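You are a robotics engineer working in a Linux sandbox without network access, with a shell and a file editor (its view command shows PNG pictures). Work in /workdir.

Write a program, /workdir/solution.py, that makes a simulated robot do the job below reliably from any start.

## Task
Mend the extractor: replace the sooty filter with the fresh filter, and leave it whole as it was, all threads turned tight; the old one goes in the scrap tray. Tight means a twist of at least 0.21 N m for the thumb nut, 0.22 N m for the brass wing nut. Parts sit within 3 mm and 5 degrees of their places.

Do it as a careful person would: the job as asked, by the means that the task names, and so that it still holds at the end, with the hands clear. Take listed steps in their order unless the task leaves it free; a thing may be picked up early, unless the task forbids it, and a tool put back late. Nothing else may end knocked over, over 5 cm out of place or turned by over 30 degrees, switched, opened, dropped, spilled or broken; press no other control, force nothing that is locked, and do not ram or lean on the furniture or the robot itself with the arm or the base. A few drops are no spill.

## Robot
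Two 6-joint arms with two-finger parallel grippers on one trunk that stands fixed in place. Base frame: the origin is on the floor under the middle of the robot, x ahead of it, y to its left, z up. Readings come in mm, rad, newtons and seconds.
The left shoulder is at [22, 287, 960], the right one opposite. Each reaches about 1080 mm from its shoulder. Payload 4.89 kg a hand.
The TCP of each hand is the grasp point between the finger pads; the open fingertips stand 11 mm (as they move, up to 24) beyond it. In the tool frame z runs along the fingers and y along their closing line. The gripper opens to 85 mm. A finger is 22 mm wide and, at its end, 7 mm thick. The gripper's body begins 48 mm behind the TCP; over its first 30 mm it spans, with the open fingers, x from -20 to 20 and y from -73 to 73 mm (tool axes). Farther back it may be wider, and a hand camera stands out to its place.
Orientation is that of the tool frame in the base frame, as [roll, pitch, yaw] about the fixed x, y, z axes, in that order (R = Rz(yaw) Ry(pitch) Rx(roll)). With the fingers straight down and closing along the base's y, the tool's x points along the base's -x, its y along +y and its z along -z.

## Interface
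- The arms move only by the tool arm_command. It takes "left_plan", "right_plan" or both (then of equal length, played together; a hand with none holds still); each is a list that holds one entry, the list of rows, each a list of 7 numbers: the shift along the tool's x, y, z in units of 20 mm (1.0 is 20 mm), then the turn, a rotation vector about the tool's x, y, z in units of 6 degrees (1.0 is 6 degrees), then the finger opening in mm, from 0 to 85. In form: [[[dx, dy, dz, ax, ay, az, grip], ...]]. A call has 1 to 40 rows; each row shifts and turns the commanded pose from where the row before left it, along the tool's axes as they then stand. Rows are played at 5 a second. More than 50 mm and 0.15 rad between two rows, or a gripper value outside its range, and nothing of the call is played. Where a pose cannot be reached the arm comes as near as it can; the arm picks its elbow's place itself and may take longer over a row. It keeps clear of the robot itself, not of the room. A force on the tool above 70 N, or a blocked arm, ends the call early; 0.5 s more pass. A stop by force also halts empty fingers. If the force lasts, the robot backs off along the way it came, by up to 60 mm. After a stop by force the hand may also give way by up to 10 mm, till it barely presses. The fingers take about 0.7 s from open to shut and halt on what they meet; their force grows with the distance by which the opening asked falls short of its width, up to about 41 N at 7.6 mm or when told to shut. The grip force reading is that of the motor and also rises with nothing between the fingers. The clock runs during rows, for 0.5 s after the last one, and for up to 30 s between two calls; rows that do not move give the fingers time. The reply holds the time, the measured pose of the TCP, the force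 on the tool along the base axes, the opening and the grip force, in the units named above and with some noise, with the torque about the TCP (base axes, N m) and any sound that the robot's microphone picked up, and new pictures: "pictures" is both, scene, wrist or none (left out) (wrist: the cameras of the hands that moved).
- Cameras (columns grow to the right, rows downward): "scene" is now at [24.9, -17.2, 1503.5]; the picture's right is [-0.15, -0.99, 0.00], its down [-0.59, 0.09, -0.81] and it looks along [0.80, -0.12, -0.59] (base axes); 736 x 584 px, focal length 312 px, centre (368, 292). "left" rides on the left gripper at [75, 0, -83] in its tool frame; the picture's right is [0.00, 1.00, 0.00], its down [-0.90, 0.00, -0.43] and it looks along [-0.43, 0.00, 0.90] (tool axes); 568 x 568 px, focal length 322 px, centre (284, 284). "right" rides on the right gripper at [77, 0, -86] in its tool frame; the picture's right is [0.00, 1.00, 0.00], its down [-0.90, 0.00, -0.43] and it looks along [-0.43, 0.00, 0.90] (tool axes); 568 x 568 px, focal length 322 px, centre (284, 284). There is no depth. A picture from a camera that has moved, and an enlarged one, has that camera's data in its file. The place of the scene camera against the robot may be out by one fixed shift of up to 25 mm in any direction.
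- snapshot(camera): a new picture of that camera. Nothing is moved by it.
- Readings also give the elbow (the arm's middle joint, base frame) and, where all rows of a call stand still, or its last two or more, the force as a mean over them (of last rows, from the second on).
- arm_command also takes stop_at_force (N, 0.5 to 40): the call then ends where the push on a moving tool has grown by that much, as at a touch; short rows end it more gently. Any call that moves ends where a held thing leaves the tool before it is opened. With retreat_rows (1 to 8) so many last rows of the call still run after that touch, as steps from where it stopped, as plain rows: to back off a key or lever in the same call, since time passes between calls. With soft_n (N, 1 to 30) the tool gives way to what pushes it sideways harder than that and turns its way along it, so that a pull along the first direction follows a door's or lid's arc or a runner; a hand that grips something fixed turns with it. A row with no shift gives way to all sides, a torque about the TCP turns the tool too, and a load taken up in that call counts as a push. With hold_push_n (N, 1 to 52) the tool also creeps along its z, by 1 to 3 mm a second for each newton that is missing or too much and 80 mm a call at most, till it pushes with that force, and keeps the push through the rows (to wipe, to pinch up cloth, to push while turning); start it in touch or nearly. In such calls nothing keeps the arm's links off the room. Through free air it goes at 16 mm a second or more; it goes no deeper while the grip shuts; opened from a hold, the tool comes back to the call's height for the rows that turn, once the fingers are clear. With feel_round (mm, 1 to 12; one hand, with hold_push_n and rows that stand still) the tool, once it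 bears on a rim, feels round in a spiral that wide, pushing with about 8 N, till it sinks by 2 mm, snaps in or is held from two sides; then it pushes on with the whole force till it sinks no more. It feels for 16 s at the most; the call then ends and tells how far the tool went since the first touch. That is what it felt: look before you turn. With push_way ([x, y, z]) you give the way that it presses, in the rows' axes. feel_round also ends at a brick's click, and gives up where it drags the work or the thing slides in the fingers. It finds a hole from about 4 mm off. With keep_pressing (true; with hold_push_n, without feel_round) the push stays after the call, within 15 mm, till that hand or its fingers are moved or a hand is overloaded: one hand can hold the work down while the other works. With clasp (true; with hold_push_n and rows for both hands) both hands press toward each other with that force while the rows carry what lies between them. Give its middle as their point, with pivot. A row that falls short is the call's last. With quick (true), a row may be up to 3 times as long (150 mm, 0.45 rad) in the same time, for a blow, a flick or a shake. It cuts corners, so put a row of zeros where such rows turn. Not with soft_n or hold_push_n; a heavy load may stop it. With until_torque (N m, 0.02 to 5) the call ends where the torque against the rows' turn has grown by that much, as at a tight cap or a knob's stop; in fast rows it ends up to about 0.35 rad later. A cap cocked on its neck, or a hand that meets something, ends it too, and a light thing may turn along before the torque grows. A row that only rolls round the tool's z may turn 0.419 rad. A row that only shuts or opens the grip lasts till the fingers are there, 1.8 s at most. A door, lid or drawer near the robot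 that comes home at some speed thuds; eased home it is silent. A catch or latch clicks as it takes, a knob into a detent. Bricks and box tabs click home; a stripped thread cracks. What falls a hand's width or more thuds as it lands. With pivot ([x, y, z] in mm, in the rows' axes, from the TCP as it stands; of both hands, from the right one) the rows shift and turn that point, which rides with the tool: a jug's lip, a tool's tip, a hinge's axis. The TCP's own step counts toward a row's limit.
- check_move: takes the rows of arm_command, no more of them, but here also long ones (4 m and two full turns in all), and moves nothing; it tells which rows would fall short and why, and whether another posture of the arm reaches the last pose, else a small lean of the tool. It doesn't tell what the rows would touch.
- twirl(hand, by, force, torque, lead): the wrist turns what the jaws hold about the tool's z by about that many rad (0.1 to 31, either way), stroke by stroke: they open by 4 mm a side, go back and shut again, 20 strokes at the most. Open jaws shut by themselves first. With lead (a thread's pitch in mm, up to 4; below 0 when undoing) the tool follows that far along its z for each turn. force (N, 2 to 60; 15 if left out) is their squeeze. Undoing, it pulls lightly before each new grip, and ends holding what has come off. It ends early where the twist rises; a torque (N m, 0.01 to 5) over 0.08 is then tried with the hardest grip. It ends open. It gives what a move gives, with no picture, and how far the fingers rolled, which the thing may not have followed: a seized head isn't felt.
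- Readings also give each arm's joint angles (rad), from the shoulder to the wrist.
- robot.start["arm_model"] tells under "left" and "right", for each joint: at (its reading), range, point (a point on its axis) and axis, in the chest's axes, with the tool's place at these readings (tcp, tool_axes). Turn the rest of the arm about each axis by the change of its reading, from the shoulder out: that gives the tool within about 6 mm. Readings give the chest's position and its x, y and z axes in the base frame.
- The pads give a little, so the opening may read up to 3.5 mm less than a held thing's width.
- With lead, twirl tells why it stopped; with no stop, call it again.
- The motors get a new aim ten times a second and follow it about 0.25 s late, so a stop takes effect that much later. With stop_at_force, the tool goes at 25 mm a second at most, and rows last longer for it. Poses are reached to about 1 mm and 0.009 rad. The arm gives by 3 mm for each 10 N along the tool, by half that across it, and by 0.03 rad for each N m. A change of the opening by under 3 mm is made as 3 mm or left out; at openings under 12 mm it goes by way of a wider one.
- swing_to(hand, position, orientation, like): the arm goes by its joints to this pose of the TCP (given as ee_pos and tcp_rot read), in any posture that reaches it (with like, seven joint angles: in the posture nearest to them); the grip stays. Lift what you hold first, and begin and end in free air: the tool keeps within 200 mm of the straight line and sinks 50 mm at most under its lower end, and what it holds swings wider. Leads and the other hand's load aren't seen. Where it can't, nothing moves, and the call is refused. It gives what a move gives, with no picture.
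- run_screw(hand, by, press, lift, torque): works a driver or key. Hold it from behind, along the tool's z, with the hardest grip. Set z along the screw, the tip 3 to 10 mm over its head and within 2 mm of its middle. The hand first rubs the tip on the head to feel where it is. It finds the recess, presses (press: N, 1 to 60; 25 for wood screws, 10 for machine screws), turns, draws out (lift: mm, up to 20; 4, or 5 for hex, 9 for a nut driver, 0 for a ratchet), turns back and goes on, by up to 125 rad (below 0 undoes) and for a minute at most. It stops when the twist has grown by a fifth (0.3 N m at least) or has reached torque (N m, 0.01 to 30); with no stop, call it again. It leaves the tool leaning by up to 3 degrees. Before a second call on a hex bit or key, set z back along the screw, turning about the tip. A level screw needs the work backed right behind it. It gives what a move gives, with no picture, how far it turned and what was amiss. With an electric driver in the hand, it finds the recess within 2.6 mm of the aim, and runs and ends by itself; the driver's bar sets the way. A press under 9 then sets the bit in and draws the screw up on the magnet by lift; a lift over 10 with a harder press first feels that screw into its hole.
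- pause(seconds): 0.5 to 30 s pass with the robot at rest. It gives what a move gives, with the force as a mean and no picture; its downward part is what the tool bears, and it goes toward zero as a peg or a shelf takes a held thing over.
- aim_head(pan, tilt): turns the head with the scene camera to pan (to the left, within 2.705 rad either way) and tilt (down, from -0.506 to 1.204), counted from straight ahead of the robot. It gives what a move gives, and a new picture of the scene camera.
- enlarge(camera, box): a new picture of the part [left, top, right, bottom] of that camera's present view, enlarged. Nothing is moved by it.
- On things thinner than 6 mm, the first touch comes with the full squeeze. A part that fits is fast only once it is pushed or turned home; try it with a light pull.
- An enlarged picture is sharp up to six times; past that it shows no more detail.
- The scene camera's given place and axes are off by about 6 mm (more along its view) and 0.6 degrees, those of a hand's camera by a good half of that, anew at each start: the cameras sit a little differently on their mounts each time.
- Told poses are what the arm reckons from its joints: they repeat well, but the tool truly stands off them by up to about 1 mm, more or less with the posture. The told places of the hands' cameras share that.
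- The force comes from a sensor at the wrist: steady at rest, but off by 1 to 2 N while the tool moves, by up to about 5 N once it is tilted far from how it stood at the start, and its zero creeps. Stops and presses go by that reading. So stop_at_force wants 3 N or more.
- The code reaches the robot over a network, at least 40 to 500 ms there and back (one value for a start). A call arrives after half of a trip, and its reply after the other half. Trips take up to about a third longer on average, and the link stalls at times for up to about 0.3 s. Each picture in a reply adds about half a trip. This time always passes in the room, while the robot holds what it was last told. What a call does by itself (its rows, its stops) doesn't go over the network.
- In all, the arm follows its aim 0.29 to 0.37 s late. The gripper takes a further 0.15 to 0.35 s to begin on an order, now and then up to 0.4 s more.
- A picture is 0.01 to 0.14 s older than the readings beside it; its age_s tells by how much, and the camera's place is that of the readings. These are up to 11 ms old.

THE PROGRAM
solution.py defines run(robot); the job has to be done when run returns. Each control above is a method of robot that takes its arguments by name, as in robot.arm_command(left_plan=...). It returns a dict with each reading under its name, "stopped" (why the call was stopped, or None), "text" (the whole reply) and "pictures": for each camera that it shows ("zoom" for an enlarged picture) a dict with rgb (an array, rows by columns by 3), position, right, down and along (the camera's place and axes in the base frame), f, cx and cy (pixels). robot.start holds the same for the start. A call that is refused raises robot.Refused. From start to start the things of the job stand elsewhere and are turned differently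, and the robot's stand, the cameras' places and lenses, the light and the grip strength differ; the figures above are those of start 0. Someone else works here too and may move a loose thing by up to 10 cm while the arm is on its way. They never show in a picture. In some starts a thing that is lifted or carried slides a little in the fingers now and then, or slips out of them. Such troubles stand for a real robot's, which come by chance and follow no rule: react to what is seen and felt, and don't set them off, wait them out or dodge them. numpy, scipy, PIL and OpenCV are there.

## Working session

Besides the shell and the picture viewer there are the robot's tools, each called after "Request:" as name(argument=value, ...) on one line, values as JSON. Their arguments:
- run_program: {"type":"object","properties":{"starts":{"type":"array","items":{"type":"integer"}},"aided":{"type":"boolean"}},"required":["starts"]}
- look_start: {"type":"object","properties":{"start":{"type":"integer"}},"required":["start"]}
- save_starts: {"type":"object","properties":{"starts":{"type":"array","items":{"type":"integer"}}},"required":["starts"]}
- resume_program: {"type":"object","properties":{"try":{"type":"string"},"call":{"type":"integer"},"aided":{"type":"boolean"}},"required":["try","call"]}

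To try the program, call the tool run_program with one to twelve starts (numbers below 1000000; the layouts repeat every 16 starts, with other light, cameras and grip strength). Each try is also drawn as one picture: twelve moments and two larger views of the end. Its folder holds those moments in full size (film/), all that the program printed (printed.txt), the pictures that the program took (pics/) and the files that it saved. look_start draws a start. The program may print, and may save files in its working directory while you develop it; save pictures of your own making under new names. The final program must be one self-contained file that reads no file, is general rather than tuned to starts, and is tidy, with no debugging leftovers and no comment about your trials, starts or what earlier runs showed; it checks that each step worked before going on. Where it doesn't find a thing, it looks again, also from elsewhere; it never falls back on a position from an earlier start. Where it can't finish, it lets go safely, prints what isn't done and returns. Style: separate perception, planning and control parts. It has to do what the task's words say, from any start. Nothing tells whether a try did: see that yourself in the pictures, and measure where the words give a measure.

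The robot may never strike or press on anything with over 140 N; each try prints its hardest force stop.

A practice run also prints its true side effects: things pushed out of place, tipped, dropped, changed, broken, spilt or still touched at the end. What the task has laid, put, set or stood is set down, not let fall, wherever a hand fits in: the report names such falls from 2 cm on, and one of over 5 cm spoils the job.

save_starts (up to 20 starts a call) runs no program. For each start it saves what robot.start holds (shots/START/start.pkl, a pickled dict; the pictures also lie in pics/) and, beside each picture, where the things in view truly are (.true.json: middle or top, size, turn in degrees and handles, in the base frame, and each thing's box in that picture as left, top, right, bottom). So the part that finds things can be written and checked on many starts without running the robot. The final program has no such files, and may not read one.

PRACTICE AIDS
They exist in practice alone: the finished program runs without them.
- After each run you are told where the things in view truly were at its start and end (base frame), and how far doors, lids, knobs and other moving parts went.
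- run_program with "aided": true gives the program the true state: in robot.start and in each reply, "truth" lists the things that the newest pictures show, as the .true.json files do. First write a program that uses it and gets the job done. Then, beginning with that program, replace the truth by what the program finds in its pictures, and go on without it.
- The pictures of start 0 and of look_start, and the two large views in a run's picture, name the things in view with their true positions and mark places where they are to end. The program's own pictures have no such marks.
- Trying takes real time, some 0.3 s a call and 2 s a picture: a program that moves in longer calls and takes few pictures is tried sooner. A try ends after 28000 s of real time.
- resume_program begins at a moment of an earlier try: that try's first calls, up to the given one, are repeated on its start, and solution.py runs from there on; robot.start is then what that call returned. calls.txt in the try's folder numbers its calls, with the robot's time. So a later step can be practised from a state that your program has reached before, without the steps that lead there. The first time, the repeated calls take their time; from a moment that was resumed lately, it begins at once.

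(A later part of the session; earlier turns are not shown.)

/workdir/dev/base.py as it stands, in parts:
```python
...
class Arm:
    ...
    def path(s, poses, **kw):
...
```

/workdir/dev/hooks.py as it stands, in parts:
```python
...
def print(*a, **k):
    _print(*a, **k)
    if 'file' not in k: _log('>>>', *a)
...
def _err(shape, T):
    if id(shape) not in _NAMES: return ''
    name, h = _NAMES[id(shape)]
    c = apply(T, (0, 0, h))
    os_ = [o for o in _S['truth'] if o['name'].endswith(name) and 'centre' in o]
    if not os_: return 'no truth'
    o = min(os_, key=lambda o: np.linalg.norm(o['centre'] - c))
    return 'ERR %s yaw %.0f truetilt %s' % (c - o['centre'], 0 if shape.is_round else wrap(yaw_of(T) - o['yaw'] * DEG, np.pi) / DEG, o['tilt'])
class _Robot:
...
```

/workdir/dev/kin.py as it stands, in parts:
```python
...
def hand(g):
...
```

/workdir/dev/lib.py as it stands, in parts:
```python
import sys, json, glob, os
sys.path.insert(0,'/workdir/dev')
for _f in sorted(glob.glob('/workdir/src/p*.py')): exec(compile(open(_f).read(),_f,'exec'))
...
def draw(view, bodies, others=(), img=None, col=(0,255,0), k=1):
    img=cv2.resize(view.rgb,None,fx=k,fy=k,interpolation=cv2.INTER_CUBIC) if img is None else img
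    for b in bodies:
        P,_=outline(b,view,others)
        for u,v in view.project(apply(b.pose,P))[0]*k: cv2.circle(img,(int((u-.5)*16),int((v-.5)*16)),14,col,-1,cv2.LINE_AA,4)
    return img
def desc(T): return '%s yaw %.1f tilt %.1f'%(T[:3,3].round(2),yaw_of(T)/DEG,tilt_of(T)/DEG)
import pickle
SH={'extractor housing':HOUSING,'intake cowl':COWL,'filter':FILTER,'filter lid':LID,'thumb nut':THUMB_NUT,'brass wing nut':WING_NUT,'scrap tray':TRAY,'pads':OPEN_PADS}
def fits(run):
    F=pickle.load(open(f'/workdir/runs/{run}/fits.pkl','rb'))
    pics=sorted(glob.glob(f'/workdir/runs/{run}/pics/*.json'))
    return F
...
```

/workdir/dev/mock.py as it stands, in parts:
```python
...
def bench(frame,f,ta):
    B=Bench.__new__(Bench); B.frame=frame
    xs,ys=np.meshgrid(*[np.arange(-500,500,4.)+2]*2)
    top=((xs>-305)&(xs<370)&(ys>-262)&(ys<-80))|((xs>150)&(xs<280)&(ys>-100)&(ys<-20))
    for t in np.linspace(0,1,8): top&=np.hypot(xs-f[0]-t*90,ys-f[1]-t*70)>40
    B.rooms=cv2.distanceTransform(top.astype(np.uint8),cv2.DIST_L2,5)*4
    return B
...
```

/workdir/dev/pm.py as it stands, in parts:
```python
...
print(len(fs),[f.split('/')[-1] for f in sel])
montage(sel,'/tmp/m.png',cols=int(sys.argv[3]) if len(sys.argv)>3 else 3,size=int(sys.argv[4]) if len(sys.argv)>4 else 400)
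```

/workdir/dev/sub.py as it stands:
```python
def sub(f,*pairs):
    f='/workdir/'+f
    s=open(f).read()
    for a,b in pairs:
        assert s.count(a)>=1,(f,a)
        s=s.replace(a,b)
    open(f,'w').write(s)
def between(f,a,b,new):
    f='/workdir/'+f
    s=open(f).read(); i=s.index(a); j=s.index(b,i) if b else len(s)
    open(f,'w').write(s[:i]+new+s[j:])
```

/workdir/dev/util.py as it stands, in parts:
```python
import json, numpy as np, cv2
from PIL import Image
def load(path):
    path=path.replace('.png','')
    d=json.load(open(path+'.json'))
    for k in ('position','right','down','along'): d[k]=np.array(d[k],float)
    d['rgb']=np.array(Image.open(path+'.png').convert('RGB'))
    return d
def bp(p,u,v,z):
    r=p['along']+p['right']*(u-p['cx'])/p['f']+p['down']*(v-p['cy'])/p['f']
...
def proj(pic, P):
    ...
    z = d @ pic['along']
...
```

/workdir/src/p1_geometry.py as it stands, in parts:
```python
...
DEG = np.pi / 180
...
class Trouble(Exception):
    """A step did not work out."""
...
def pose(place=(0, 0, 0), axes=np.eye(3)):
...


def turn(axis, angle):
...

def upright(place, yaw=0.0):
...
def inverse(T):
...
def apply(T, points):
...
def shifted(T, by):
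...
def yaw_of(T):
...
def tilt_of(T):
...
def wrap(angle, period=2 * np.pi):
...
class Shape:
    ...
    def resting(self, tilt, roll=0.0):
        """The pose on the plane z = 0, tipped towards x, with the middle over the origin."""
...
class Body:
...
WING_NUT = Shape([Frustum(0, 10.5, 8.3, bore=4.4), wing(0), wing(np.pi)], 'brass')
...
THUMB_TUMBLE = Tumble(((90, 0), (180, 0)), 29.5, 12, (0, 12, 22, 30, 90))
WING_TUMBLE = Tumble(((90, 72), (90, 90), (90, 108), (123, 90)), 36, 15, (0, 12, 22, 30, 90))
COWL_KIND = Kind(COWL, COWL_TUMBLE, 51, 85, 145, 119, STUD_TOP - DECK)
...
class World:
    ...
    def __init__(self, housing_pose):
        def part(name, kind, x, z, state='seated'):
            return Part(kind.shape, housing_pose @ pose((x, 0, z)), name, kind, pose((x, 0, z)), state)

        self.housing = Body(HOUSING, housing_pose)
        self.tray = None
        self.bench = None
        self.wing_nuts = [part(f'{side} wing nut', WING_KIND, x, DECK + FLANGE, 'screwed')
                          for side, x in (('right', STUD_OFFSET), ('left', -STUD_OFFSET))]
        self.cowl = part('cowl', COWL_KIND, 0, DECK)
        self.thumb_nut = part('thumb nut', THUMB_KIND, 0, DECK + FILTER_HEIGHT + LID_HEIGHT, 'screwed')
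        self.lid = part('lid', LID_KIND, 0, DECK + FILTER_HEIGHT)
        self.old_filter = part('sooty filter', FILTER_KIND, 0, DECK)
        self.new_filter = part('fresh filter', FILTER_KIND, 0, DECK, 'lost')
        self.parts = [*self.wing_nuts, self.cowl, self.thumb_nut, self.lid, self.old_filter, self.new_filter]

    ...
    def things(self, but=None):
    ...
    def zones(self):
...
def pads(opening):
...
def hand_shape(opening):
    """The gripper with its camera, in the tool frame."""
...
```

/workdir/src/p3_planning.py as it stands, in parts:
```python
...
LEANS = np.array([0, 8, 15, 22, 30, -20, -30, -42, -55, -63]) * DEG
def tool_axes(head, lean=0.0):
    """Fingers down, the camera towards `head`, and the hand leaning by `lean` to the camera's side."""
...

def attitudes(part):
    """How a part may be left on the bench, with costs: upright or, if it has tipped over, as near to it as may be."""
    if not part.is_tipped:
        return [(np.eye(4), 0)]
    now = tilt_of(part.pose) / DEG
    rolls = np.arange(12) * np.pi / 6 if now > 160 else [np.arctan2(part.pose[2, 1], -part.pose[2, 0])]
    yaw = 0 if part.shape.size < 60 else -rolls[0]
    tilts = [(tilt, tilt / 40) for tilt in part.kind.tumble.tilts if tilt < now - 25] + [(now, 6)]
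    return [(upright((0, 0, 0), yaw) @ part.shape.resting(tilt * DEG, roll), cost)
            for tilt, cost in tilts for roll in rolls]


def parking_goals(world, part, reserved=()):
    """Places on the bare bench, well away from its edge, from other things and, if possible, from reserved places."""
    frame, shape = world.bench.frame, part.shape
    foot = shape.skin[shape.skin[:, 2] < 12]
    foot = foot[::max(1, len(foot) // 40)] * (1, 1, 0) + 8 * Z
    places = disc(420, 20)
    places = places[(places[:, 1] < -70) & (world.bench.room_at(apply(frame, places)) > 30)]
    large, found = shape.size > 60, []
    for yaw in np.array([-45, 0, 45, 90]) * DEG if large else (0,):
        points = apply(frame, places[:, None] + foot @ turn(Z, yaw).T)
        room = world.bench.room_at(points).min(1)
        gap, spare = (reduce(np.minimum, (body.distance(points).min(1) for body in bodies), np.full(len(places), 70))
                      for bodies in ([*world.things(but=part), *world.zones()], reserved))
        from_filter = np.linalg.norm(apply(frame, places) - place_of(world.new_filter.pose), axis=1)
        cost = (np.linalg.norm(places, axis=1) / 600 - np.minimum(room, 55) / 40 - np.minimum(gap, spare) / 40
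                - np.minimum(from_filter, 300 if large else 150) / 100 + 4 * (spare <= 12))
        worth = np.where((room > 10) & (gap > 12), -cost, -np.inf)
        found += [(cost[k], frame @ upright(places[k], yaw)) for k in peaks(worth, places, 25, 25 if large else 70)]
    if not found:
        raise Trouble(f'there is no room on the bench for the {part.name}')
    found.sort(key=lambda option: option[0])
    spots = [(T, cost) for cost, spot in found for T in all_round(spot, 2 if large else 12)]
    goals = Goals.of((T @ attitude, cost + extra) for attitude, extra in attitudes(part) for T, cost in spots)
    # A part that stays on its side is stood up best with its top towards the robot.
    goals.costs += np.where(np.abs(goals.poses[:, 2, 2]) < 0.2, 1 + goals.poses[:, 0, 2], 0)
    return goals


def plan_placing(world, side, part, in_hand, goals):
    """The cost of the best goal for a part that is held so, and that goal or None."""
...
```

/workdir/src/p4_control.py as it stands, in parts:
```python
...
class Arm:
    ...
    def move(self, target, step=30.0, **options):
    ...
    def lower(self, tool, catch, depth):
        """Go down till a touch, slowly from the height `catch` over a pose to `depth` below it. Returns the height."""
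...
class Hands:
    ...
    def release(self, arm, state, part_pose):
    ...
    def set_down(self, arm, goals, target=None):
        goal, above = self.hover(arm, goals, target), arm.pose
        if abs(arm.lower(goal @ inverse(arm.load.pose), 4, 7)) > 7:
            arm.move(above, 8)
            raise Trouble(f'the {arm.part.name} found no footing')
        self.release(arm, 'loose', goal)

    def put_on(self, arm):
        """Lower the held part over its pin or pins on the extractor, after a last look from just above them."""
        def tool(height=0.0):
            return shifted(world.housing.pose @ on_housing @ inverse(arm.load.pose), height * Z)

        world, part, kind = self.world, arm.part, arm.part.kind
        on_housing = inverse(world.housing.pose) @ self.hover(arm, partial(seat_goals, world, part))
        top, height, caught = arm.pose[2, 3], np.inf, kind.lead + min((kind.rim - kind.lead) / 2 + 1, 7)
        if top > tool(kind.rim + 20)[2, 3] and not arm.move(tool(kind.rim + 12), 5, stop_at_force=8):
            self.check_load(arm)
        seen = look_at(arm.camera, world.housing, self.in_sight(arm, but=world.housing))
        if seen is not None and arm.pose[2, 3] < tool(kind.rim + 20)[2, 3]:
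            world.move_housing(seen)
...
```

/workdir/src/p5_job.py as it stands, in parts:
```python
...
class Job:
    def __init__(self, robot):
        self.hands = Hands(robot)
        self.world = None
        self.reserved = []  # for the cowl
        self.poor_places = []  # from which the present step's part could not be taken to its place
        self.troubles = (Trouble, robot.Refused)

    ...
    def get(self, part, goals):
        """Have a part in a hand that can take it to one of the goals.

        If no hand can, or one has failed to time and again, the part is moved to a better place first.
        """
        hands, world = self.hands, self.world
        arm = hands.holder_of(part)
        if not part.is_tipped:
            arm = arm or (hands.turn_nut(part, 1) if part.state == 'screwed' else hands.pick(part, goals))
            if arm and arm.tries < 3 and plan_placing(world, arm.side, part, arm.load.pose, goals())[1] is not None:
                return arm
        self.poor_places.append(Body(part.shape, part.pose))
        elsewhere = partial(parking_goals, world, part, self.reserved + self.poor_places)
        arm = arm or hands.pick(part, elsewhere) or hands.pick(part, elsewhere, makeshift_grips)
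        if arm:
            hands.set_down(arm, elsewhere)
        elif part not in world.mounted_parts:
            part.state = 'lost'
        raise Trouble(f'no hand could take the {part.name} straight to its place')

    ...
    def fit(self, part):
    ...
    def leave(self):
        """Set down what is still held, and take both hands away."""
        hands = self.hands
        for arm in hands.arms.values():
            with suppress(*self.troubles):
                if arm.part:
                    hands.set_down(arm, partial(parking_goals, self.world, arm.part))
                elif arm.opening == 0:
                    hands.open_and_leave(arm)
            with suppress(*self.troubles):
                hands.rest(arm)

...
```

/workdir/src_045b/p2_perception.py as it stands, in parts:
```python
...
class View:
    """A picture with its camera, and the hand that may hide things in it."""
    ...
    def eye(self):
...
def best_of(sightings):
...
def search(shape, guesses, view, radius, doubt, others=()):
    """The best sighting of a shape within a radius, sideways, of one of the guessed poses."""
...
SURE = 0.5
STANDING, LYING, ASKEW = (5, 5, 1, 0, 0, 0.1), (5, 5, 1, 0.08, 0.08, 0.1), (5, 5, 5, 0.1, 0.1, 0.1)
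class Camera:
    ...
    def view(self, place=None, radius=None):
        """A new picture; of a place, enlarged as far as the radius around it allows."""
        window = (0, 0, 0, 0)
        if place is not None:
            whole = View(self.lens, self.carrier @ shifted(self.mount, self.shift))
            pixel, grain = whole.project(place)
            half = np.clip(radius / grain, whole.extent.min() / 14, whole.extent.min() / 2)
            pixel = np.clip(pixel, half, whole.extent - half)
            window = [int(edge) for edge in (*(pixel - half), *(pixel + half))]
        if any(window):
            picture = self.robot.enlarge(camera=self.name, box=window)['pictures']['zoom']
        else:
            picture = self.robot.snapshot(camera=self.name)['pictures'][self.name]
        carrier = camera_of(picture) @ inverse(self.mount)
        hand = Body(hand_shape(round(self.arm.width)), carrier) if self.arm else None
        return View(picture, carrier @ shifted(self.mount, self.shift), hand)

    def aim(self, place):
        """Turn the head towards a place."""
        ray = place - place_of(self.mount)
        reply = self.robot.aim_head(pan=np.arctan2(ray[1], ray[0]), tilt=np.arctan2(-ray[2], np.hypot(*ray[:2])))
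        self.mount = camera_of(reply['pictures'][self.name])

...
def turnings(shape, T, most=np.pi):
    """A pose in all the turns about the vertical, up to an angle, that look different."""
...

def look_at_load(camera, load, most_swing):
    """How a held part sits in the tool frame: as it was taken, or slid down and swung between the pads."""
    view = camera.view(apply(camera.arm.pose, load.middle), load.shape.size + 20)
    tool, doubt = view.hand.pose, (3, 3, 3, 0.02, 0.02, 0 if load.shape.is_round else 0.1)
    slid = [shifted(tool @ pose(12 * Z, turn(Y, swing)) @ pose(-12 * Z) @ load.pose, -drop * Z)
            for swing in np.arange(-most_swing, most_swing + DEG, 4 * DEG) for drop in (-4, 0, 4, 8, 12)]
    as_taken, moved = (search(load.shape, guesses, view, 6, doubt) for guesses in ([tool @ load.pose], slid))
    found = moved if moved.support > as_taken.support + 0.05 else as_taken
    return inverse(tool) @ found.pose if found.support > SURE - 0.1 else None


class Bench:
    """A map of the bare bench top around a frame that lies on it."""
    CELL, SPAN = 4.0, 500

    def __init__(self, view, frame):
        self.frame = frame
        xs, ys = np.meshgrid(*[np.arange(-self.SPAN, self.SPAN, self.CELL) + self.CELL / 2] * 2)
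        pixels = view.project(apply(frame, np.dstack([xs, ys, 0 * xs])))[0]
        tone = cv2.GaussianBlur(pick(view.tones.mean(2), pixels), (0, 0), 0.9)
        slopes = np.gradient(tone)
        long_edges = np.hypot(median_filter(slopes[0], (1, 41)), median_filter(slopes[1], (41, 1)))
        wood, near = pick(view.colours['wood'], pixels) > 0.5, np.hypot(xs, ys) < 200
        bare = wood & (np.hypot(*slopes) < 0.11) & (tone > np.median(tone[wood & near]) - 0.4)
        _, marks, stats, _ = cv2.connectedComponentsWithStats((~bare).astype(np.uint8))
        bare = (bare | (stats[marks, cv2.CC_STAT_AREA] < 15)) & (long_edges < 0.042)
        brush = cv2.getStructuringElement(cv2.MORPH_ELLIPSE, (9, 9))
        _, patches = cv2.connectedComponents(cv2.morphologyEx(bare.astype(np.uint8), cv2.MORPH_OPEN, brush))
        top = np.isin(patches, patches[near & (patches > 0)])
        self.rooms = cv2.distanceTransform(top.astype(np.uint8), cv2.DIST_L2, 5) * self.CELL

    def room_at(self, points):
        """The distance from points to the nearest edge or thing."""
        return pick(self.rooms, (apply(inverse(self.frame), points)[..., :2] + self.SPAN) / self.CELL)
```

```bash
cd /workdir && grep -n "=== tighten right" runs/046_start308/log.txt; tail -62 runs/046_start308/log.txt | cut -c1-220; ls runs/046_start308/state* | tail -12; ls runs/046_start308/pics | tail -16
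```

```text
272:1683.2 #695 === tighten right wing nut real 1325
1458.0 #587 lower -> 8.0 lat [ 0.3 -0. ] w 16.4
1461.1 #588   press [-0.1  0.  -0.1] [-1.   1.5  8. ]
1465.8 #589    !! stopped stopped in row 2 (left hand): it sank and bears again, or is held from two sides; the commanded pose is now the measured one
1465.8 #589 FEEL moved [-0.1  0.1 -0.2] w 16.4
1469.7 #592    look_at<release brass wing nut p135 sup 0.83 [711.1  91.7 988.2] y-4 t0 no truth
1473.6 #593 travel left [ 697.8  105.4 1066. ] h134 l15 off 0.7
1473.6 #594    look_at<confirm brass wing nut p136 sup 0.79 [711.5  91.4 987.7] y-4 t0 no truth
1478.4 #597    look_at<approach brass wing nut p137 sup 0.83 [711.4  91.3 988.1] y-4 t0 no truth
1480.4 #598 window left start 190 W 112 [ 707.4   95.5 1017.4] h134 l15
1490.3 #602   stroke h7.5 a112 w16.0  F [-3.5  0.   0.3] tw 0.08 piv [711.   91.5] st 0 p138 sup 0.81 y-4 z988.2 no truth
1500.0 #606   stroke h7.1 a112 w16.0  F [-1.7  0.6  3.3] tw 0.07 piv [710.9  91.6] st 0 p139 sup 0.84 y58 z988.0 no truth
1509.8 #610   stroke h6.6 a112 w36.0  F [-0.2 -0.4  0.2] tw 0.04 piv [710.8  91.6] st 0 p140 sup 0.83 y-81 z987.8 no truth
1519.5 #614   stroke h6.2 a112 w16.0  F [-0.4  2.6  0.2] tw 0.05 piv [710.9  91.9] st 0 p141 sup 0.84 y167 z987.1 no truth
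1529.2 #618   stroke h5.8 a112 w16.0  F [-0.8  2.5 -0.2] tw 0.04 piv [710.9  92.2] st 0 p142 sup 0.83 y58 z987.0 no truth
1539.1 #622   stroke h5.4 a112 w36.0  F [ 0.1 -3.1  1.6] tw 0.04 piv [710.8  91.9] st 0 p143 sup 0.83 y-81 z986.4 no truth
1549.0 #626   stroke h5.0 a112 w16.0  F [ 0.5 -0.4  0.1] tw 0.02 piv [710.8  91.8] st 0 p144 sup 0.84 y167 z985.8 no truth
1558.9 #630   stroke h4.6 a112 w16.0  F [ 0.4  2.6 -0.1] tw 0.03 piv [710.9  92. ] st 0 p145 sup 0.84 y58 z985.5 no truth
1568.7 #634   stroke h4.1 a112 w36.0  F [-2.2 -1.   0.3] tw -0.03 piv [710.7  92. ] st 0 p146 sup 0.83 y-81 z985.2 no truth
1577.8 #638   stroke h3.7 a112 w16.0  F [ 1.2 -1.   2.9] tw 0.05 piv [710.8  91.9] st 0 p147 sup 0.83 y167 z984.5 no truth
1587.7 #642   stroke h3.3 a112 w16.0  F [-1.1  0.6  2.9] tw 0.03 piv [710.7  92. ] st 0 p148 sup 0.84 y57 z984.4 no truth
1597.6 #646   stroke h2.9 a112 w36.0  F [ 1.4 -1.   3.1] tw 0.02 piv [710.8  91.8] st 0 p149 sup 0.85 y-81 z983.8 no truth
1607.2 #650   stroke h2.5 a112 w16.0  F [ 1.7 -0.8  2.6] tw 0.01 piv [710.9  91.6] st 0 p150 sup 0.82 y167 z983.2 no truth
1617.1 #654   stroke h2.1 a112 w16.0  F [-1.6  2.4  2.9] tw 0.01 piv [710.8  92. ] st 0 p151 sup 0.84 y58 z983.0 no truth
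1627.3 #658   stroke h1.6 a112 w36.0  F [-1.4 -1.4  0.3] tw -0.03 piv [710.6  91.9] st 0 p152 sup 0.83 y-81 z982.6 no truth
1636.6 #662   stroke h1.2 a112 w16.0  F [ 1.3 -1.   0. ] tw -0.03 piv [710.7  91.7] st 0 p153 sup 0.82 y167 z982.2 no truth
1646.4 #666   stroke h0.8 a112 w16.0  F [-0.5  0.7  2.5] tw 0.02 piv [710.7  91.8] st 0 p154 sup 0.84 y58 z981.8 no truth
1653.9 #670   stroke h0.4 a28 w36.0  F [ 1.5  0.8 -0.4] tw -0.03 piv [710.8  91.9] st 0 p155 sup 0.83 y-81 z981.3 no truth
1677.9 #692     nips 0:-3 4:1 8:-1 12:-0 16:1 20:-0 24:2 28:-5 32:-0 36:2 40:7 44:9 48:12 52:20 56:25 60:29 64:36 68:45 72:55 -> 0.45
1677.9 #692   stroke h0.3 a72 w16.0  F [-4.5 -0.7  0.2] tw 0.55 piv [710.8  91.9] st 0 p156 sup 0.82 y72 z981.0 no truth
1683.2 #695 >>> The left wing nut is tight: it bore 0.45 N m.
1683.2 #695 === tighten right wing nut real 1325
1692.5 #696 travel left [ 350.  450. 1260.] h180 l-0 off 1.8
1698.8 #697 travel right [ 814.7 -307.   972.7] h244 l30 off 0.7
1698.8 #698    look_at<confirm brass wing nut p157 sup 0.82 [ 831.1 -276.3  900.8] y75 t0 no truth
1703.7 #701    look_at<approach brass wing nut p158 sup 0.84 [ 830.4 -277.3  901. ] y75 t0 no truth
1716.0 #705 travel right [ 829.1  -34.5 1038. ] h287 l30 off 0.3
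1716.0 #706    load brass wing nut p159 sup 0.50 [ 830.2  -29.3 1009.4] y120 t1 no truth
1716.0 #706    load brass wing nut p159 sup 0.51 [ 828.3  -31.4 1009.4] y120 t7 no truth
1719.2 #707 travel right [ 826.6  -32.3 1036.9] h291 l30 off 0.8
1719.2 #708    load brass wing nut p160 sup 0.54 [ 827.9  -27.5 1008. ] y126 t0 no truth
1719.2 #708    load brass wing nut p160 sup 0.54 [ 827.9  -27.5 1008. ] y126 t0 no truth
1721.2 #710    look_at<put_on extractor housing p161 sup 0.86 [768.2  34.1 900.6] y-46 t0 no truth
1724.5 #712 >>> Trying again: the right wing nut slipped out of the fingers.
1728.3 #715    look_at_seat<locate brass wing nut p162 sup 0.48 [828.1 -28.4 987.7] y-70 t2 no truth
1728.3 #717 LOCATED right wing nut fallen p164 [822.1 -10.7 981.1] y-72 t0 ab [70.  8. 91.] none 0.46 0.36 0.39 0.38 0.32
1750.7 #718 travel right [ 831.8  -41.4 1054.1] h288 l30 off 0.3
1750.7 #719    look_at<confirm brass wing nut p165 sup 0.52 [822.1 -11.  982.6] y-72 t0 no truth
1755.5 #722    look_at<approach brass wing nut p166 sup 0.55 [820.8  -9.  983. ] y-71 t0 no truth
1768.1 #726 travel right [624.5 -54.1 974. ] h195 l30 off 0.6
1768.1 #727    load brass wing nut p167 sup 0.60 [629.7 -52.9 945.4] y-165 t1 no truth
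1768.1 #727    load brass wing nut p167 sup 0.69 [626.1 -53.4 948.9] y-165 t22 no truth
1768.1 #727 >>> Trying again: the right hand cannot bring the right wing nut to its place.
1768.1 #727 >>> Trying again: the right hand cannot bring the right wing nut to its place.
1768.1 #727 >>> Trying again: the right hand cannot bring the right wing nut to its place.
1768.1 #727 >>> Trying again: the right hand cannot bring the right wing nut to its place.
1768.1 #727 >>> Trying again: the right hand cannot bring the right wing nut to its place.
1768.1 #727 >>> Trying again: the right hand cannot bring the right wing nut to its place.
1768.1 #727 >>> Trying again: the right hand cannot bring the right wing nut to its place.
1768.1 #727 >>> Trying again: the right hand cannot bring the right wing nut to its place.
1768.1 #727 >>> Stopped: the right hand cannot bring the right wing nut to its place. Not done: tighten the right wing nut.
1777.5 #728 travel right [ 539.8 -450.  1260. ] h180 l52 off 1.3
1777.5 #728 >>> END real 1403 pics 167
runs/046_start308/state_305.pkl
runs/046_start308/state_357.pkl
runs/046_start308/state_374.pkl
runs/046_start308/state_399.pkl
runs/046_start308/state_408.pkl
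runs/046_start308/state_432.pkl
runs/046_start308/state_452.pkl
runs/046_start308/state_552.pkl
runs/046_start308/state_572.pkl
runs/046_start308/state_695.pkl
runs/046_start308/state_712.pkl
runs/046_start308/state_727.pkl
768_zoom.json
768_zoom.png
770_zoom.json
770_zoom.png
776_zoom.json
776_zoom.png
777_zoom.json
777_zoom.png
778_zoom.json
778_zoom.png
780_zoom.json
780_zoom.png
783_zoom.json
783_zoom.png
788_zoom.json
788_zoom.png
```

```bash
cd /workdir && cat > /tmp/v.py <<'EOF'
import sys; sys.path.insert(0,'/workdir/dev')
from lib import *
run='046_start308'
pics=sorted(glob.glob(f'runs/{run}/pics/*.png'))[-10:]
print(pics)
ims=[cv2.resize(cv2.imread(p),(400,400)) for p in pics]
for im,p in zip(ims,pics): cv2.putText(im,os.path.basename(p)[:3],(5,20),0,0.7,(0,255,255),2)
ims+= [ims[0]*0]*2
cv2.imwrite('/tmp/m.png',np.vstack([np.hstack(ims[i:i+4]) for i in (0,4,8)]))
EOF
python /tmp/v.py
```

```text
['runs/046_start308/pics/761_zoom.png', 'runs/046_start308/pics/766_zoom.png', 'runs/046_start308/pics/768_zoom.png', 'runs/046_start308/pics/770_zoom.png', 'runs/046_start308/pics/776_zoom.png', 'runs/046_start308/pics/777_zoom.png', 'runs/046_start308/pics/778_zoom.png', 'runs/046_start308/pics/780_zoom.png', 'runs/046_start308/pics/783_zoom.png', 'runs/046_start308/pics/788_zoom.png']
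```

View /tmp/m.png

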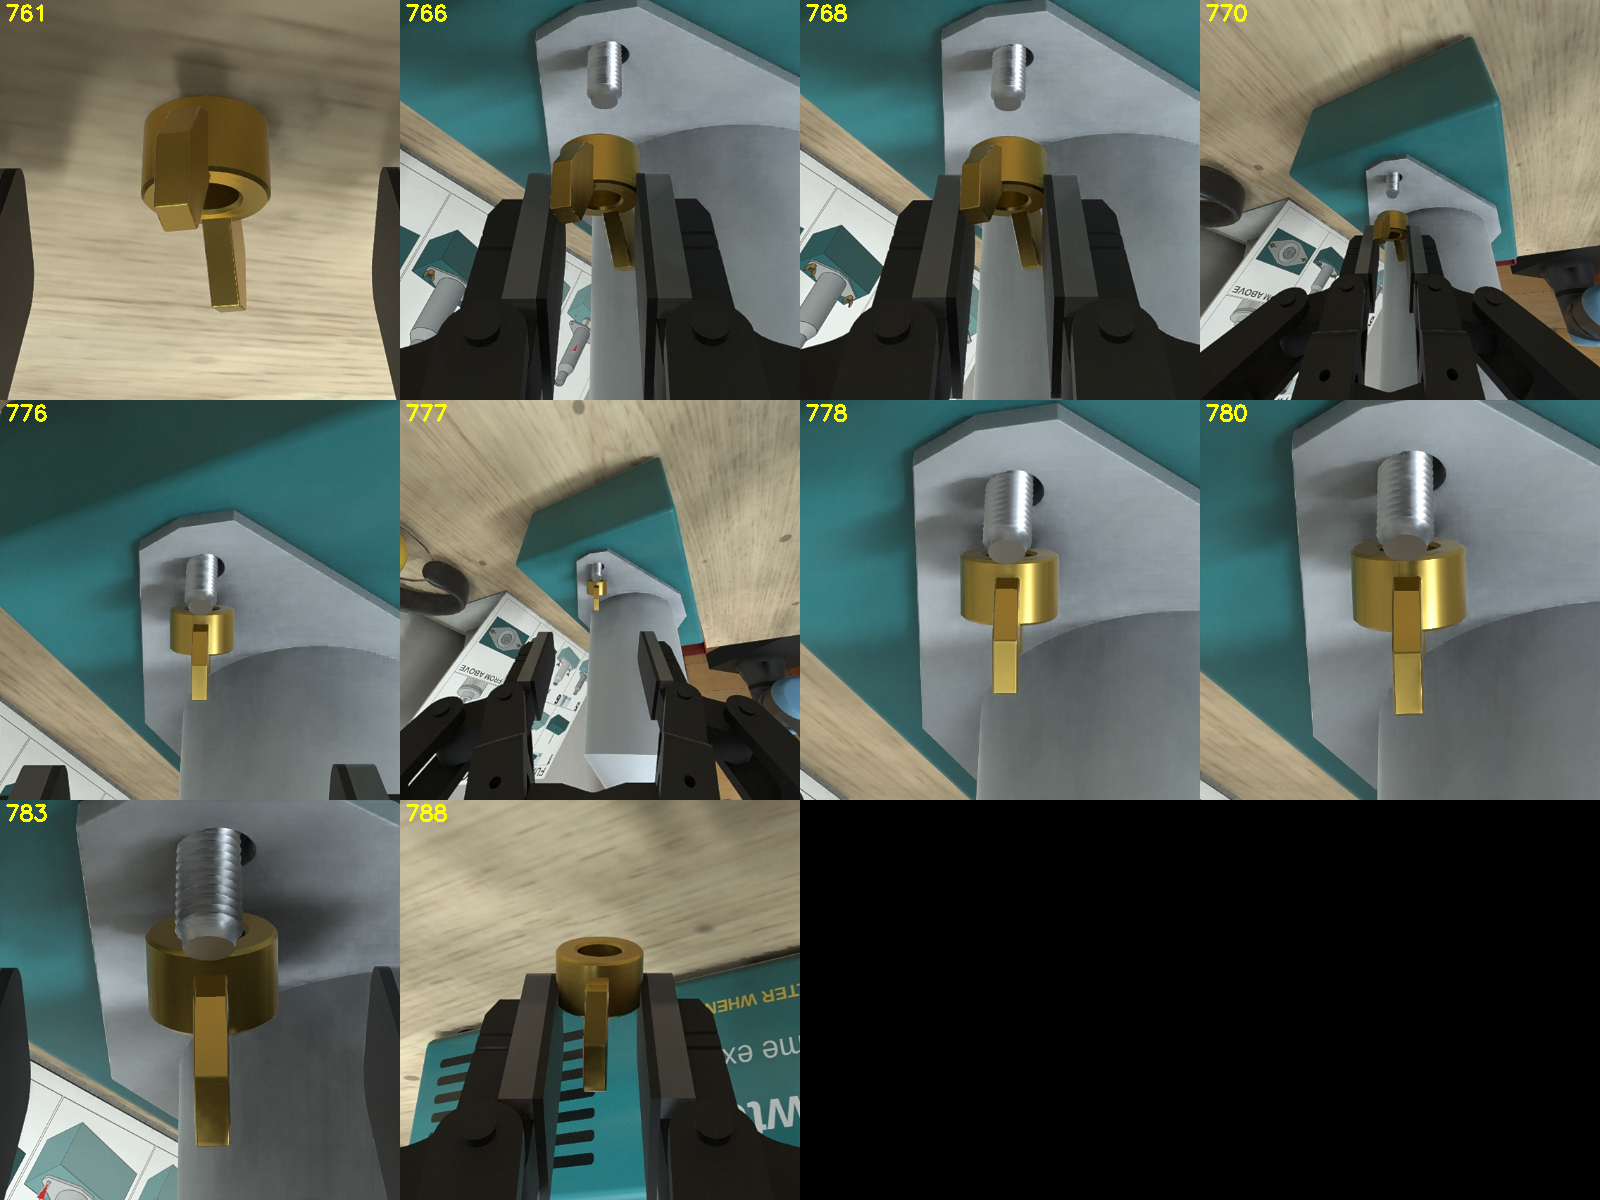

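```bash
cd /workdir && cat > /tmp/v2.py <<'EOF'
import sys; sys.path.insert(0,'/workdir/dev')
from lib import *
import time
run='046_start308'; F=fits(run)
def view_of(f,n):
    d=json.load(open(f'runs/{run}/pics/{n}_zoom.json')); d['rgb']=cv2.imread(f'runs/{run}/pics/{n}_zoom.png')[...,::-1].copy()
    return View(d,f['camera'],Body(hand_shape(round(f['width'])),f['hand']))
print([(f['call'],f['caller']) for f in F if f['call']>=700])
ims=[]
for call,n in ((706,766),(708,768),(727,788)):
    f=[f for f in F if f['call']==call][0]; v=view_of(f,n); T=f['guesses'][0]
    t=time.time()
    r=search(WING_NUT,turnings(WING_NUT,T,35*DEG),v,6,(3,3,3,.02,.02,.1))
    print(call,'taken',desc(T),'was %.2f'%f['support'],desc(f['pose']),'now %.2f'%r.support,desc(r.pose),'%.1f'%(time.time()-t))
    ims.append(cv2.resize(draw(v,[Body(WING_NUT,r.pose)]),(450,450)))
for call,n in ((717,778),(719,780),(722,783)):
    f=[f for f in F if f['call']==call][0]; v=view_of(f,n); T=f['pose']
    for tilt in (40,48,56):
        rest=WING_NUT.resting(tilt*DEG,0); mid=apply(T,WING_NUT.middle)
        G=turnings(WING_NUT,shifted(rest,(*mid[:2],980.3)))
        r=search(WING_NUT,G,v,10,LYING,[Body(SH[k],P) for k,P in f['others']])
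        print(call,tilt,'was %.2f'%f['support'],'now %.2f'%r.support,desc(r.pose))
        if tilt==48: ims.append(cv2.resize(draw(v,[Body(WING_NUT,r.pose)]),(450,450)))
cv2.imwrite('/tmp/m.png',np.vstack([np.hstack(ims[:3]),np.hstack(ims[3:])])[...,::-1])
EOF
python /tmp/v2.py
```

```text
[(701, 'look_at<approach'), (706, 'load'), (706, 'load'), (708, 'load'), (708, 'load'), (710, 'look_at<put_on'), (715, 'look_at_seat<locate'), (716, 'hunt_fallen<locate'), (716, 'hunt_fallen<locate'), (716, 'hunt_fallen<locate'), (716, 'hunt_fallen<locate'), (717, 'hunt_fallen<locate'), (717, 'hunt_fallen<locate'), (717, 'hunt_fallen<locate'), (717, 'hunt_fallen<locate'), (717, 'hunt_fallen<locate'), (719, 'look_at<confirm'), (722, 'look_at<approach'), (727, 'load'), (727, 'load')]
706 taken [ 828.05  -26.89 1008.34] yaw 119.1 tilt 0.2 was 0.50 [ 830.22  -29.29 1009.4 ] yaw 120.4 tilt 1.3 now 0.74 [ 827.83  -24.97 1006.81] yaw 128.7 tilt 0.7 0.2
708 taken [ 828.28  -27.65 1008.03] yaw 124.1 tilt 0.2 was 0.54 [ 827.92  -27.55 1008.01] yaw 125.7 tilt 0.3 now 0.75 [ 825.55  -23.52 1005.37] yaw 132.3 tilt 1.4 0.2
727 taken [631.59 -51.54 944.14] yaw -164.7 tilt 0.3 was 0.60 [629.73 -52.93 945.42] yaw -165.0 tilt 1.4 now 0.60 [629.73 -52.93 945.42] yaw -165.0 tilt 1.4 0.2
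717 40 was 0.46 now 0.70 [823.67 -15.2  986.36] yaw 106.1 tilt 43.7
717 48 was 0.46 now 0.80 [823.9  -16.1  986.32] yaw 106.2 tilt 46.8
717 56 was 0.46 now 0.79 [824.36 -18.21 987.86] yaw 109.8 tilt 49.9
719 40 was 0.52 now 0.72 [823.54 -15.33 986.56] yaw 106.9 tilt 42.5
719 48 was 0.52 now 0.84 [824.47 -18.55 987.62] yaw 109.9 tilt 47.9
719 56 was 0.52 now 0.83 [824.69 -19.21 988.14] yaw 109.9 tilt 48.2
722 40 was 0.55 now 0.79 [822.45 -13.92 985.15] yaw 109.4 tilt 44.9
722 48 was 0.55 now 0.83 [823.77 -17.72 986.54] yaw 107.1 tilt 47.9
722 56 was 0.55 now 0.80 [823.97 -18.07 986.78] yaw 108.2 tilt 51.3
```

View /tmp/m.png

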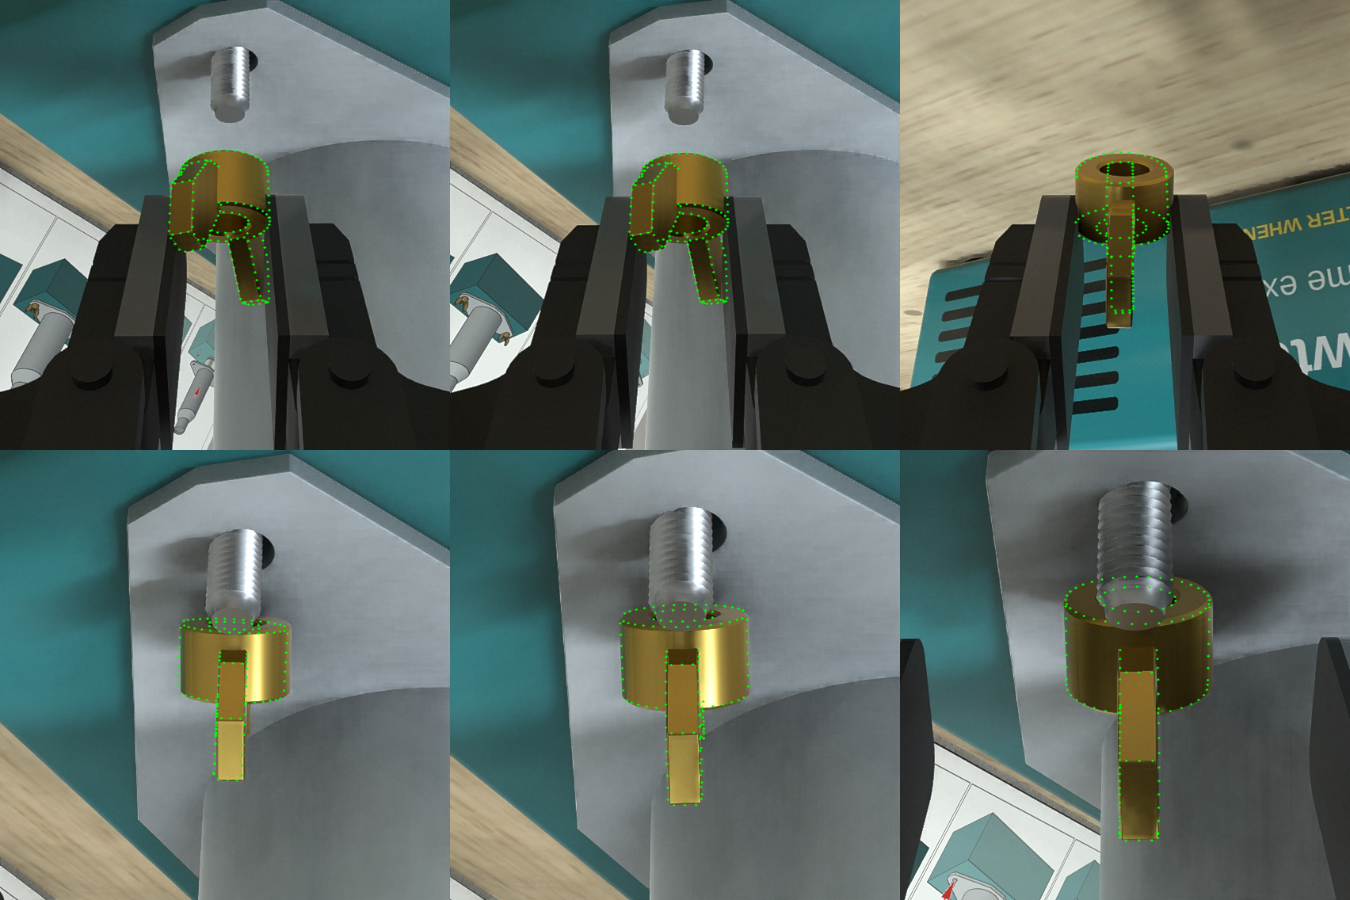

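```bash
cd /workdir && cp -r src src_046 && cat > /tmp/fix.py <<'EOF'
import sys; sys.path.insert(0,'/workdir/dev')
from sub import sub, between
sub('src/p1_geometry.py',
("((90, 72), (90, 90), (90, 108), (123, 90))","((90, 72), (90, 90), (90, 108), (123, 90), (48, 0))"),
("""        self.bench = None
""","""        self.bench = None
        self.poor_places = []  # bodies where a part found no footing, or could not be taken up well
"""))
between('src/p2_perception.py','def look_at_load','class Bench',
'''def look_at_load(camera, load, most_swing):
    """How a held part sits in the tool frame: as it was taken, or slid, swung and twisted between the pads."""
    def sighting(guesses, drops=(0,)):
        return search(shape, [shifted(T, -drop * Z) for T in guesses for drop in drops], view, 6, doubt)

    shape, view = load.shape, camera.view(apply(camera.arm.pose, load.middle), load.shape.size + 20)
    tool, doubt = view.hand.pose, (3, 3, 3, 0.02, 0.02, 0 if shape.is_round else 0.1)
    swings = [tool @ pose(12 * Z, turn(Y, swing)) @ pose(-12 * Z) @ load.pose
              for swing in np.arange(-most_swing, most_swing + DEG, 4 * DEG)]
    as_taken = sighting([tool @ load.pose])
    moved = sighting(swings + turnings(shape, tool @ load.pose, 25 * DEG), (-4, 0, 4, 8, 12))
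    moved = best_of([moved, sighting(turnings(shape, moved.pose, 25 * DEG))])
    found = moved if moved.support > as_taken.support + 0.05 else as_taken
    return inverse(tool) @ found.pose if found.support > SURE - 0.1 else None


''')
between('src/p3_planning.py','def attitudes','    frame, shape = world.bench.frame',
'''def lie_of(axes):
    """The tilt and the roll of a part with these axes."""
    return np.arccos(np.clip(axes[2, 2], -1, 1)), np.arctan2(axes[2, 1], -axes[2, 0])


def attitudes(part):
    """How a part may be left on the bench, with costs: upright or, if it has tipped over, as near to it as may be."""
    if not part.is_tipped:
        return [(np.eye(4), 0)]
    now, roll = lie_of(part.pose)
    rolls = np.arange(12) * np.pi / 6 if now > 160 * DEG else [roll]
    yaw = 0 if part.shape.size < 60 else -roll
    tilts = [(tilt * DEG, tilt / 40) for tilt in part.kind.tumble.tilts if tilt < now / DEG - 25] + [(now, 6)]
    return [(upright((0, 0, 0), yaw) @ part.shape.resting(tilt, roll), cost) for tilt, cost in tilts for roll in rolls]


def askew_attitudes(load):
    """How a part that is held askew may be let go on the bench, with costs."""
    lies = [lie_of(tool_axes(0, lean) @ load.pose[:3, :3]) for lean in LEANS]
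    return [(load.shape.resting(tilt, roll), 3 * tilt) for tilt, roll in lies]


def parking_goals(world, part, reserved=(), lies=None):
    """Places on the bare bench, well away from its edge, from other things and, if possible, from reserved places."""
''')
sub('src/p3_planning.py',
("for bodies in ([*world.things(but=part), *world.zones()], reserved))","for bodies in ([*world.things(but=part), *world.zones()], [*world.poor_places, *reserved]))"),
("for attitude, extra in attitudes(part) for T, cost in spots)","for attitude, extra in lies or attitudes(part)\n                     for T, cost in spots)"))
sub('src/p4_control.py',
("""            arm.move(above, 8)
            raise Trouble(f'the {arm.part.name} found no footing')
        self.release(arm, 'loose', goal)
""","""            arm.move(above, 8)
            self.world.poor_places.append(Body(arm.part.shape, goal))
            raise Trouble(f'the {arm.part.name} found no footing')
        self.release(arm, 'loose', goal)

    def put_aside(self, arm, reserved=()):
        \"\"\"Set the held part on the bench: squarely or, if the grip does not allow that, askew.\"\"\"
        def goals():
            square = parking_goals(world, part, reserved)
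            if plan_placing(world, arm.side, part, arm.load.pose, square)[1] is not None:
                return square
            return parking_goals(world, part, reserved, askew_attitudes(arm.load))

        world, part = self.world, arm.part
        self.set_down(arm, goals)
"""),
("        if abs(arm.lower(goal @ inverse(arm.load.pose), 4, 7)) > 7:","        if not -7 < arm.lower(goal @ inverse(arm.load.pose), 4, 7) < 5 + 2 * arm.tries:"))
sub('src/p5_job.py',
("""        self.reserved = []  # for the cowl
        self.poor_places = []  # from which the present step's part could not be taken to its place
""","""        self.reserved = []  # room on the bench that is kept for the cowl
"""),
("""        self.poor_places = []
""",""),
("""        self.poor_places.append(Body(part.shape, part.pose))
        elsewhere = partial(parking_goals, world, part, self.reserved + self.poor_places)
""","""        world.poor_places.append(Body(part.shape, part.pose))
        elsewhere = partial(parking_goals, world, part, self.reserved)
"""),
("hands.set_down(arm, elsewhere)","hands.put_aside(arm, self.reserved)"),
("hands.set_down(arm, partial(parking_goals, self.world, arm.part))","hands.put_aside(arm)"))
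EOF
python /tmp/fix.py; awk 'length>120{print FILENAME": "FNR": "length}' src/*.py
cat > dev/loads.py <<'EOF'
"""the load estimate on logged pictures: old against new"""
import sys; sys.path.insert(0,'/workdir/dev')
from lib import *
import time
NM={'intake cowl':86,'filter':42.5,'filter lid':8,'thumb nut':9,'brass wing nut':10.5}
def pics_by_call(run):
    calls=[int(l.split()[0]) for l in open(f'/workdir/runs/{run}/calls.txt') if l.split() and l.split()[0].isdigit() and l.split()[-1] in('enlarge','snapshot','aim_head')]
    files=[j[:-5] for j in sorted(glob.glob(f'/workdir/runs/{run}/pics/*.json'),key=lambda j:int(os.path.basename(j).split('_')[0])) if 'true' not in j and '/000_' not in j]
    return dict(zip(calls,files)) if len(calls)==len(files) else None
for run in sorted(os.path.basename(r) for p in sys.argv[1:] for r in glob.glob(f'/workdir/runs/{p}')):
    if not os.path.exists(f'/workdir/runs/{run}/fits.pkl'): continue
    P=pics_by_call(run); F=[f for f in fits(run) if f['caller']=='load']
    if not P: print(run,'skip'); continue
    for a,b in zip(F[::2],F[1::2]):
        if a['call'] not in P: continue
        d=json.load(open(P[a['call']]+'.json')); d['rgb']=cv2.imread(P[a['call']]+'.png')[...,::-1].copy()
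        v=View(d,a['camera'],Body(hand_shape(round(a['width'])),a['hand'])); sh=SH[a['name']]
        cam=type('c',(),dict(view=lambda s,*k:v,arm=type('a',(),dict(pose=a['hand']))))()
        old=b if b['support']>a['support']+.05 else a
        t=time.time(); new=look_at_load(cam,Body(sh,inverse(a['hand'])@a['guesses'][0]),20*DEG if len(b['guesses'])<100 else 100*DEG); t=time.time()-t
        if new is None: print(run,a['call'],a['name'],'none, old %.2f'%old['support']); continue
        new=a['hand']@new; c=lambda T:apply(T,(0,0,NM[a['name']]))
        tr=[o for o in a['truth'] if o['name'].endswith(a['name']) and 'centre' in o]
        e=lambda T: min((np.linalg.norm((c(T)-o['centre'])[:2]) for o in tr),default=np.nan)
        ch=np.linalg.norm(c(new)-c(old['pose']))
        sup=fit(Body(sh,new),v,(1,1,1,0,0,0),(),2,new).support
        print(run,a['call'],a['name'].replace(' ','_'),'CH' if ch>0.8 else 'same','%.1f'%ch,'sup %.2f -> %.2f'%(old['support'],sup),'err %.1f -> %.1f'%(e(old['pose']),e(new)),'yaw %.0f'%(wrap(yaw_of(new)-yaw_of(old['pose']))/DEG),'tilt %.0f->%.0f'%(tilt_of(old['pose'])/DEG,tilt_of(new)/DEG),'%.1fs'%t,flush=True)
EOF
export OMP_NUM_THREADS=1 OPENBLAS_NUM_THREADS=1; (timeout 550 python dev/loads.py "043*" "040*" "042*" > /tmp/l1.txt 2>&1 & timeout 550 python dev/loads.py "046*" "044*" > /tmp/l2.txt 2>&1; wait); cat /tmp/l1.txt /tmp/l2.txt | awk '{print $4}' | sort | uniq -c; grep -hv " same " /tmp/l1.txt /tmp/l2.txt | head -70
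```

```text
     11 CH
    382 same
040_start26 278 thumb_nut CH 2.3 sup 0.79 -> 0.81 err 1.8 -> 0.8 yaw 0 tilt 2->1 0.9s
040_start26 383 thumb_nut CH 1.9 sup 0.78 -> 0.76 err 1.6 -> 0.7 yaw -0 tilt 1->2 0.7s
040_start26 686 brass_wing_nut CH 8.6 sup 0.46 -> 0.51 err 9.4 -> 2.3 yaw 2 tilt 11->22 1.2s
043_start5 382 filter_lid CH 0.8 sup 0.66 -> 0.72 err 1.6 -> 1.1 yaw 0 tilt 0->1 1.2s
043_start5 523 brass_wing_nut CH 2.9 sup 0.45 -> 0.86 err 1.3 -> 2.2 yaw 12 tilt 1->1 1.4s
043_start8 535 brass_wing_nut CH 1.0 sup 0.39 -> 0.77 err 1.9 -> 1.1 yaw 9 tilt 1->2 1.5s
044_start212 201 brass_wing_nut CH 1.2 sup 0.56 -> 0.67 err nan -> nan yaw 26 tilt 3->3 1.1s
046_start308 706 brass_wing_nut CH 5.7 sup 0.50 -> 0.74 err nan -> nan yaw 8 tilt 1->1 1.3s
046_start308 708 brass_wing_nut CH 5.8 sup 0.54 -> 0.76 err nan -> nan yaw 7 tilt 0->2 1.4s
046_start308 727 brass_wing_nut CH 4.4 sup 0.69 -> 0.71 err nan -> nan yaw 0 tilt 22->23 1.3s
046_start311 716 brass_wing_nut CH 0.9 sup 0.44 -> 0.86 err nan -> nan yaw 7 tilt 2->2 1.3s
```

```bash
cd /workdir && ls dev; cat dev/inject.py dev/misplace.py; grep -l "state_" dev/* 
```

```text
base.py
col.py
drops.py
e1.py
e10.py
e11.py
e12.py
e13.py
e14.py
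e15.py
e16.py
e17.py
e2.py
e3.py
e4.py
e5.py
e6.py
e7.py
e8.py
e9.py
ev.sh
feas.py
good_037.py
hm.py
hooks.py
inject.py
kin.py
lib.py
loads.py
mc.py
mc2.py
mc3.py
mcg.py
misplace.py
mkresume.py
mock.py
only_survey.py
pm.py
show.sh
src_037
stuck.py
sub.py
t1.py
t10.py
t11.py
t12.py
t13.py
t14.py
t15.py
t2.py
t3.py
t4.py
t5.py
t6.py
t7.py
t8.py
t9.py
top.py
util.py

# let held parts fall on purpose, somewhere on their way
_RNG = np.random.default_rng()
_take = Arm.take
def _take2(s, part, T):
    _take(s, part, T)
    key = (part.name, _S.get('step'))
    s.fall = None
    if key not in _S.setdefault('fell', set()) and _RNG.random() < _CHANCE.get(part.name.split()[-2 if 'nut' in part.name else -1], 0):
        _S['fell'].add(key); s.fall = _RNG.uniform(5, 110) if _RNG.random() < 0.4 else _RNG.uniform(110, 600)
Arm.take = _take2
_play = Arm.play
def _play2(s, poses, opening=None, **o):
    if s.part and getattr(s, 'fall', None) is not None:
        last = s.aim
        for k, T in enumerate(poses):
            s.fall -= gap_between(last, T); last = T
            if s.fall <= 0 or o.get('stop_at_force') == 4 and _RNG.random() < 0.2:
                s.fall = None
                r = _play(s, poses[:k + 1], opening, **o)
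                if r: return r
                part = s.let_go_of('lost'); w = s.last_opening
                _play(s, [s.aim] * 2, min(85, round(s.width) + 12)); s.last_opening = w
                _log('DROPPED', part.name, _d(part.pose), 'ab', apply(inverse(_S['world'].housing.pose), place_of(part.pose)).round())
                raise Trouble('dropped ' + part.name)
    return _play(s, poses, opening, **o)
Arm.play = _play2
_wrap(Job, 'insist', lambda s, step, p: _S.update(step=step.__name__, world=s.world))
print = lambda *a, **k: _print(*a, **k) if 'file' in k or str(a[0])[:3] in ('END', 'CRA', 'Sto') else _log('>>>', *a)

# make the program believe that each loose thing is elsewhere, as if someone had moved it
_RNG = np.random.default_rng()
def _mis(s, step, part):
    w = s.world
    body = w.tray if step.__name__ == 'scrap' else part if part.state == 'loose' else None
    if body is None: return
    for _ in range(300):
        T = swung(shifted(body.pose, _RNG.uniform(12, 100) * turn(Z, _RNG.uniform(0, 7))[:, 0]), place_of(body.pose), _RNG.uniform(-.4, .4))
        pts = apply(T, body.shape.skin); ab = apply(inverse(w.housing.pose), pts)
        if ab[:, 1].min() > -258 and ab[:, 0].min() > -330 and ab[:, 0].max() < 370 and ab[:, 1].max() < 100 and all(o.distance(pts).min() > 30 for o in [*w.things(but=body), *w.zones()]):
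            _log('DROPPED (believed moved)', getattr(body, 'name', 'tray'), (T - body.pose)[:2, 3]); body.pose = T; return
_wrap(Job, 'insist', _mis)
print = lambda *a, **k: _print(*a, **k) if 'file' in k or str(a[0])[:3] in ('END', 'CRA', 'Sto') else _log('>>>', *a)
dev/good_037.py
dev/hooks.py
dev/lib.py
dev/mc.py
dev/mc2.py
dev/mc3.py
dev/mkresume.py
dev/stuck.pygrep: dev/src_037: Is a directory
```

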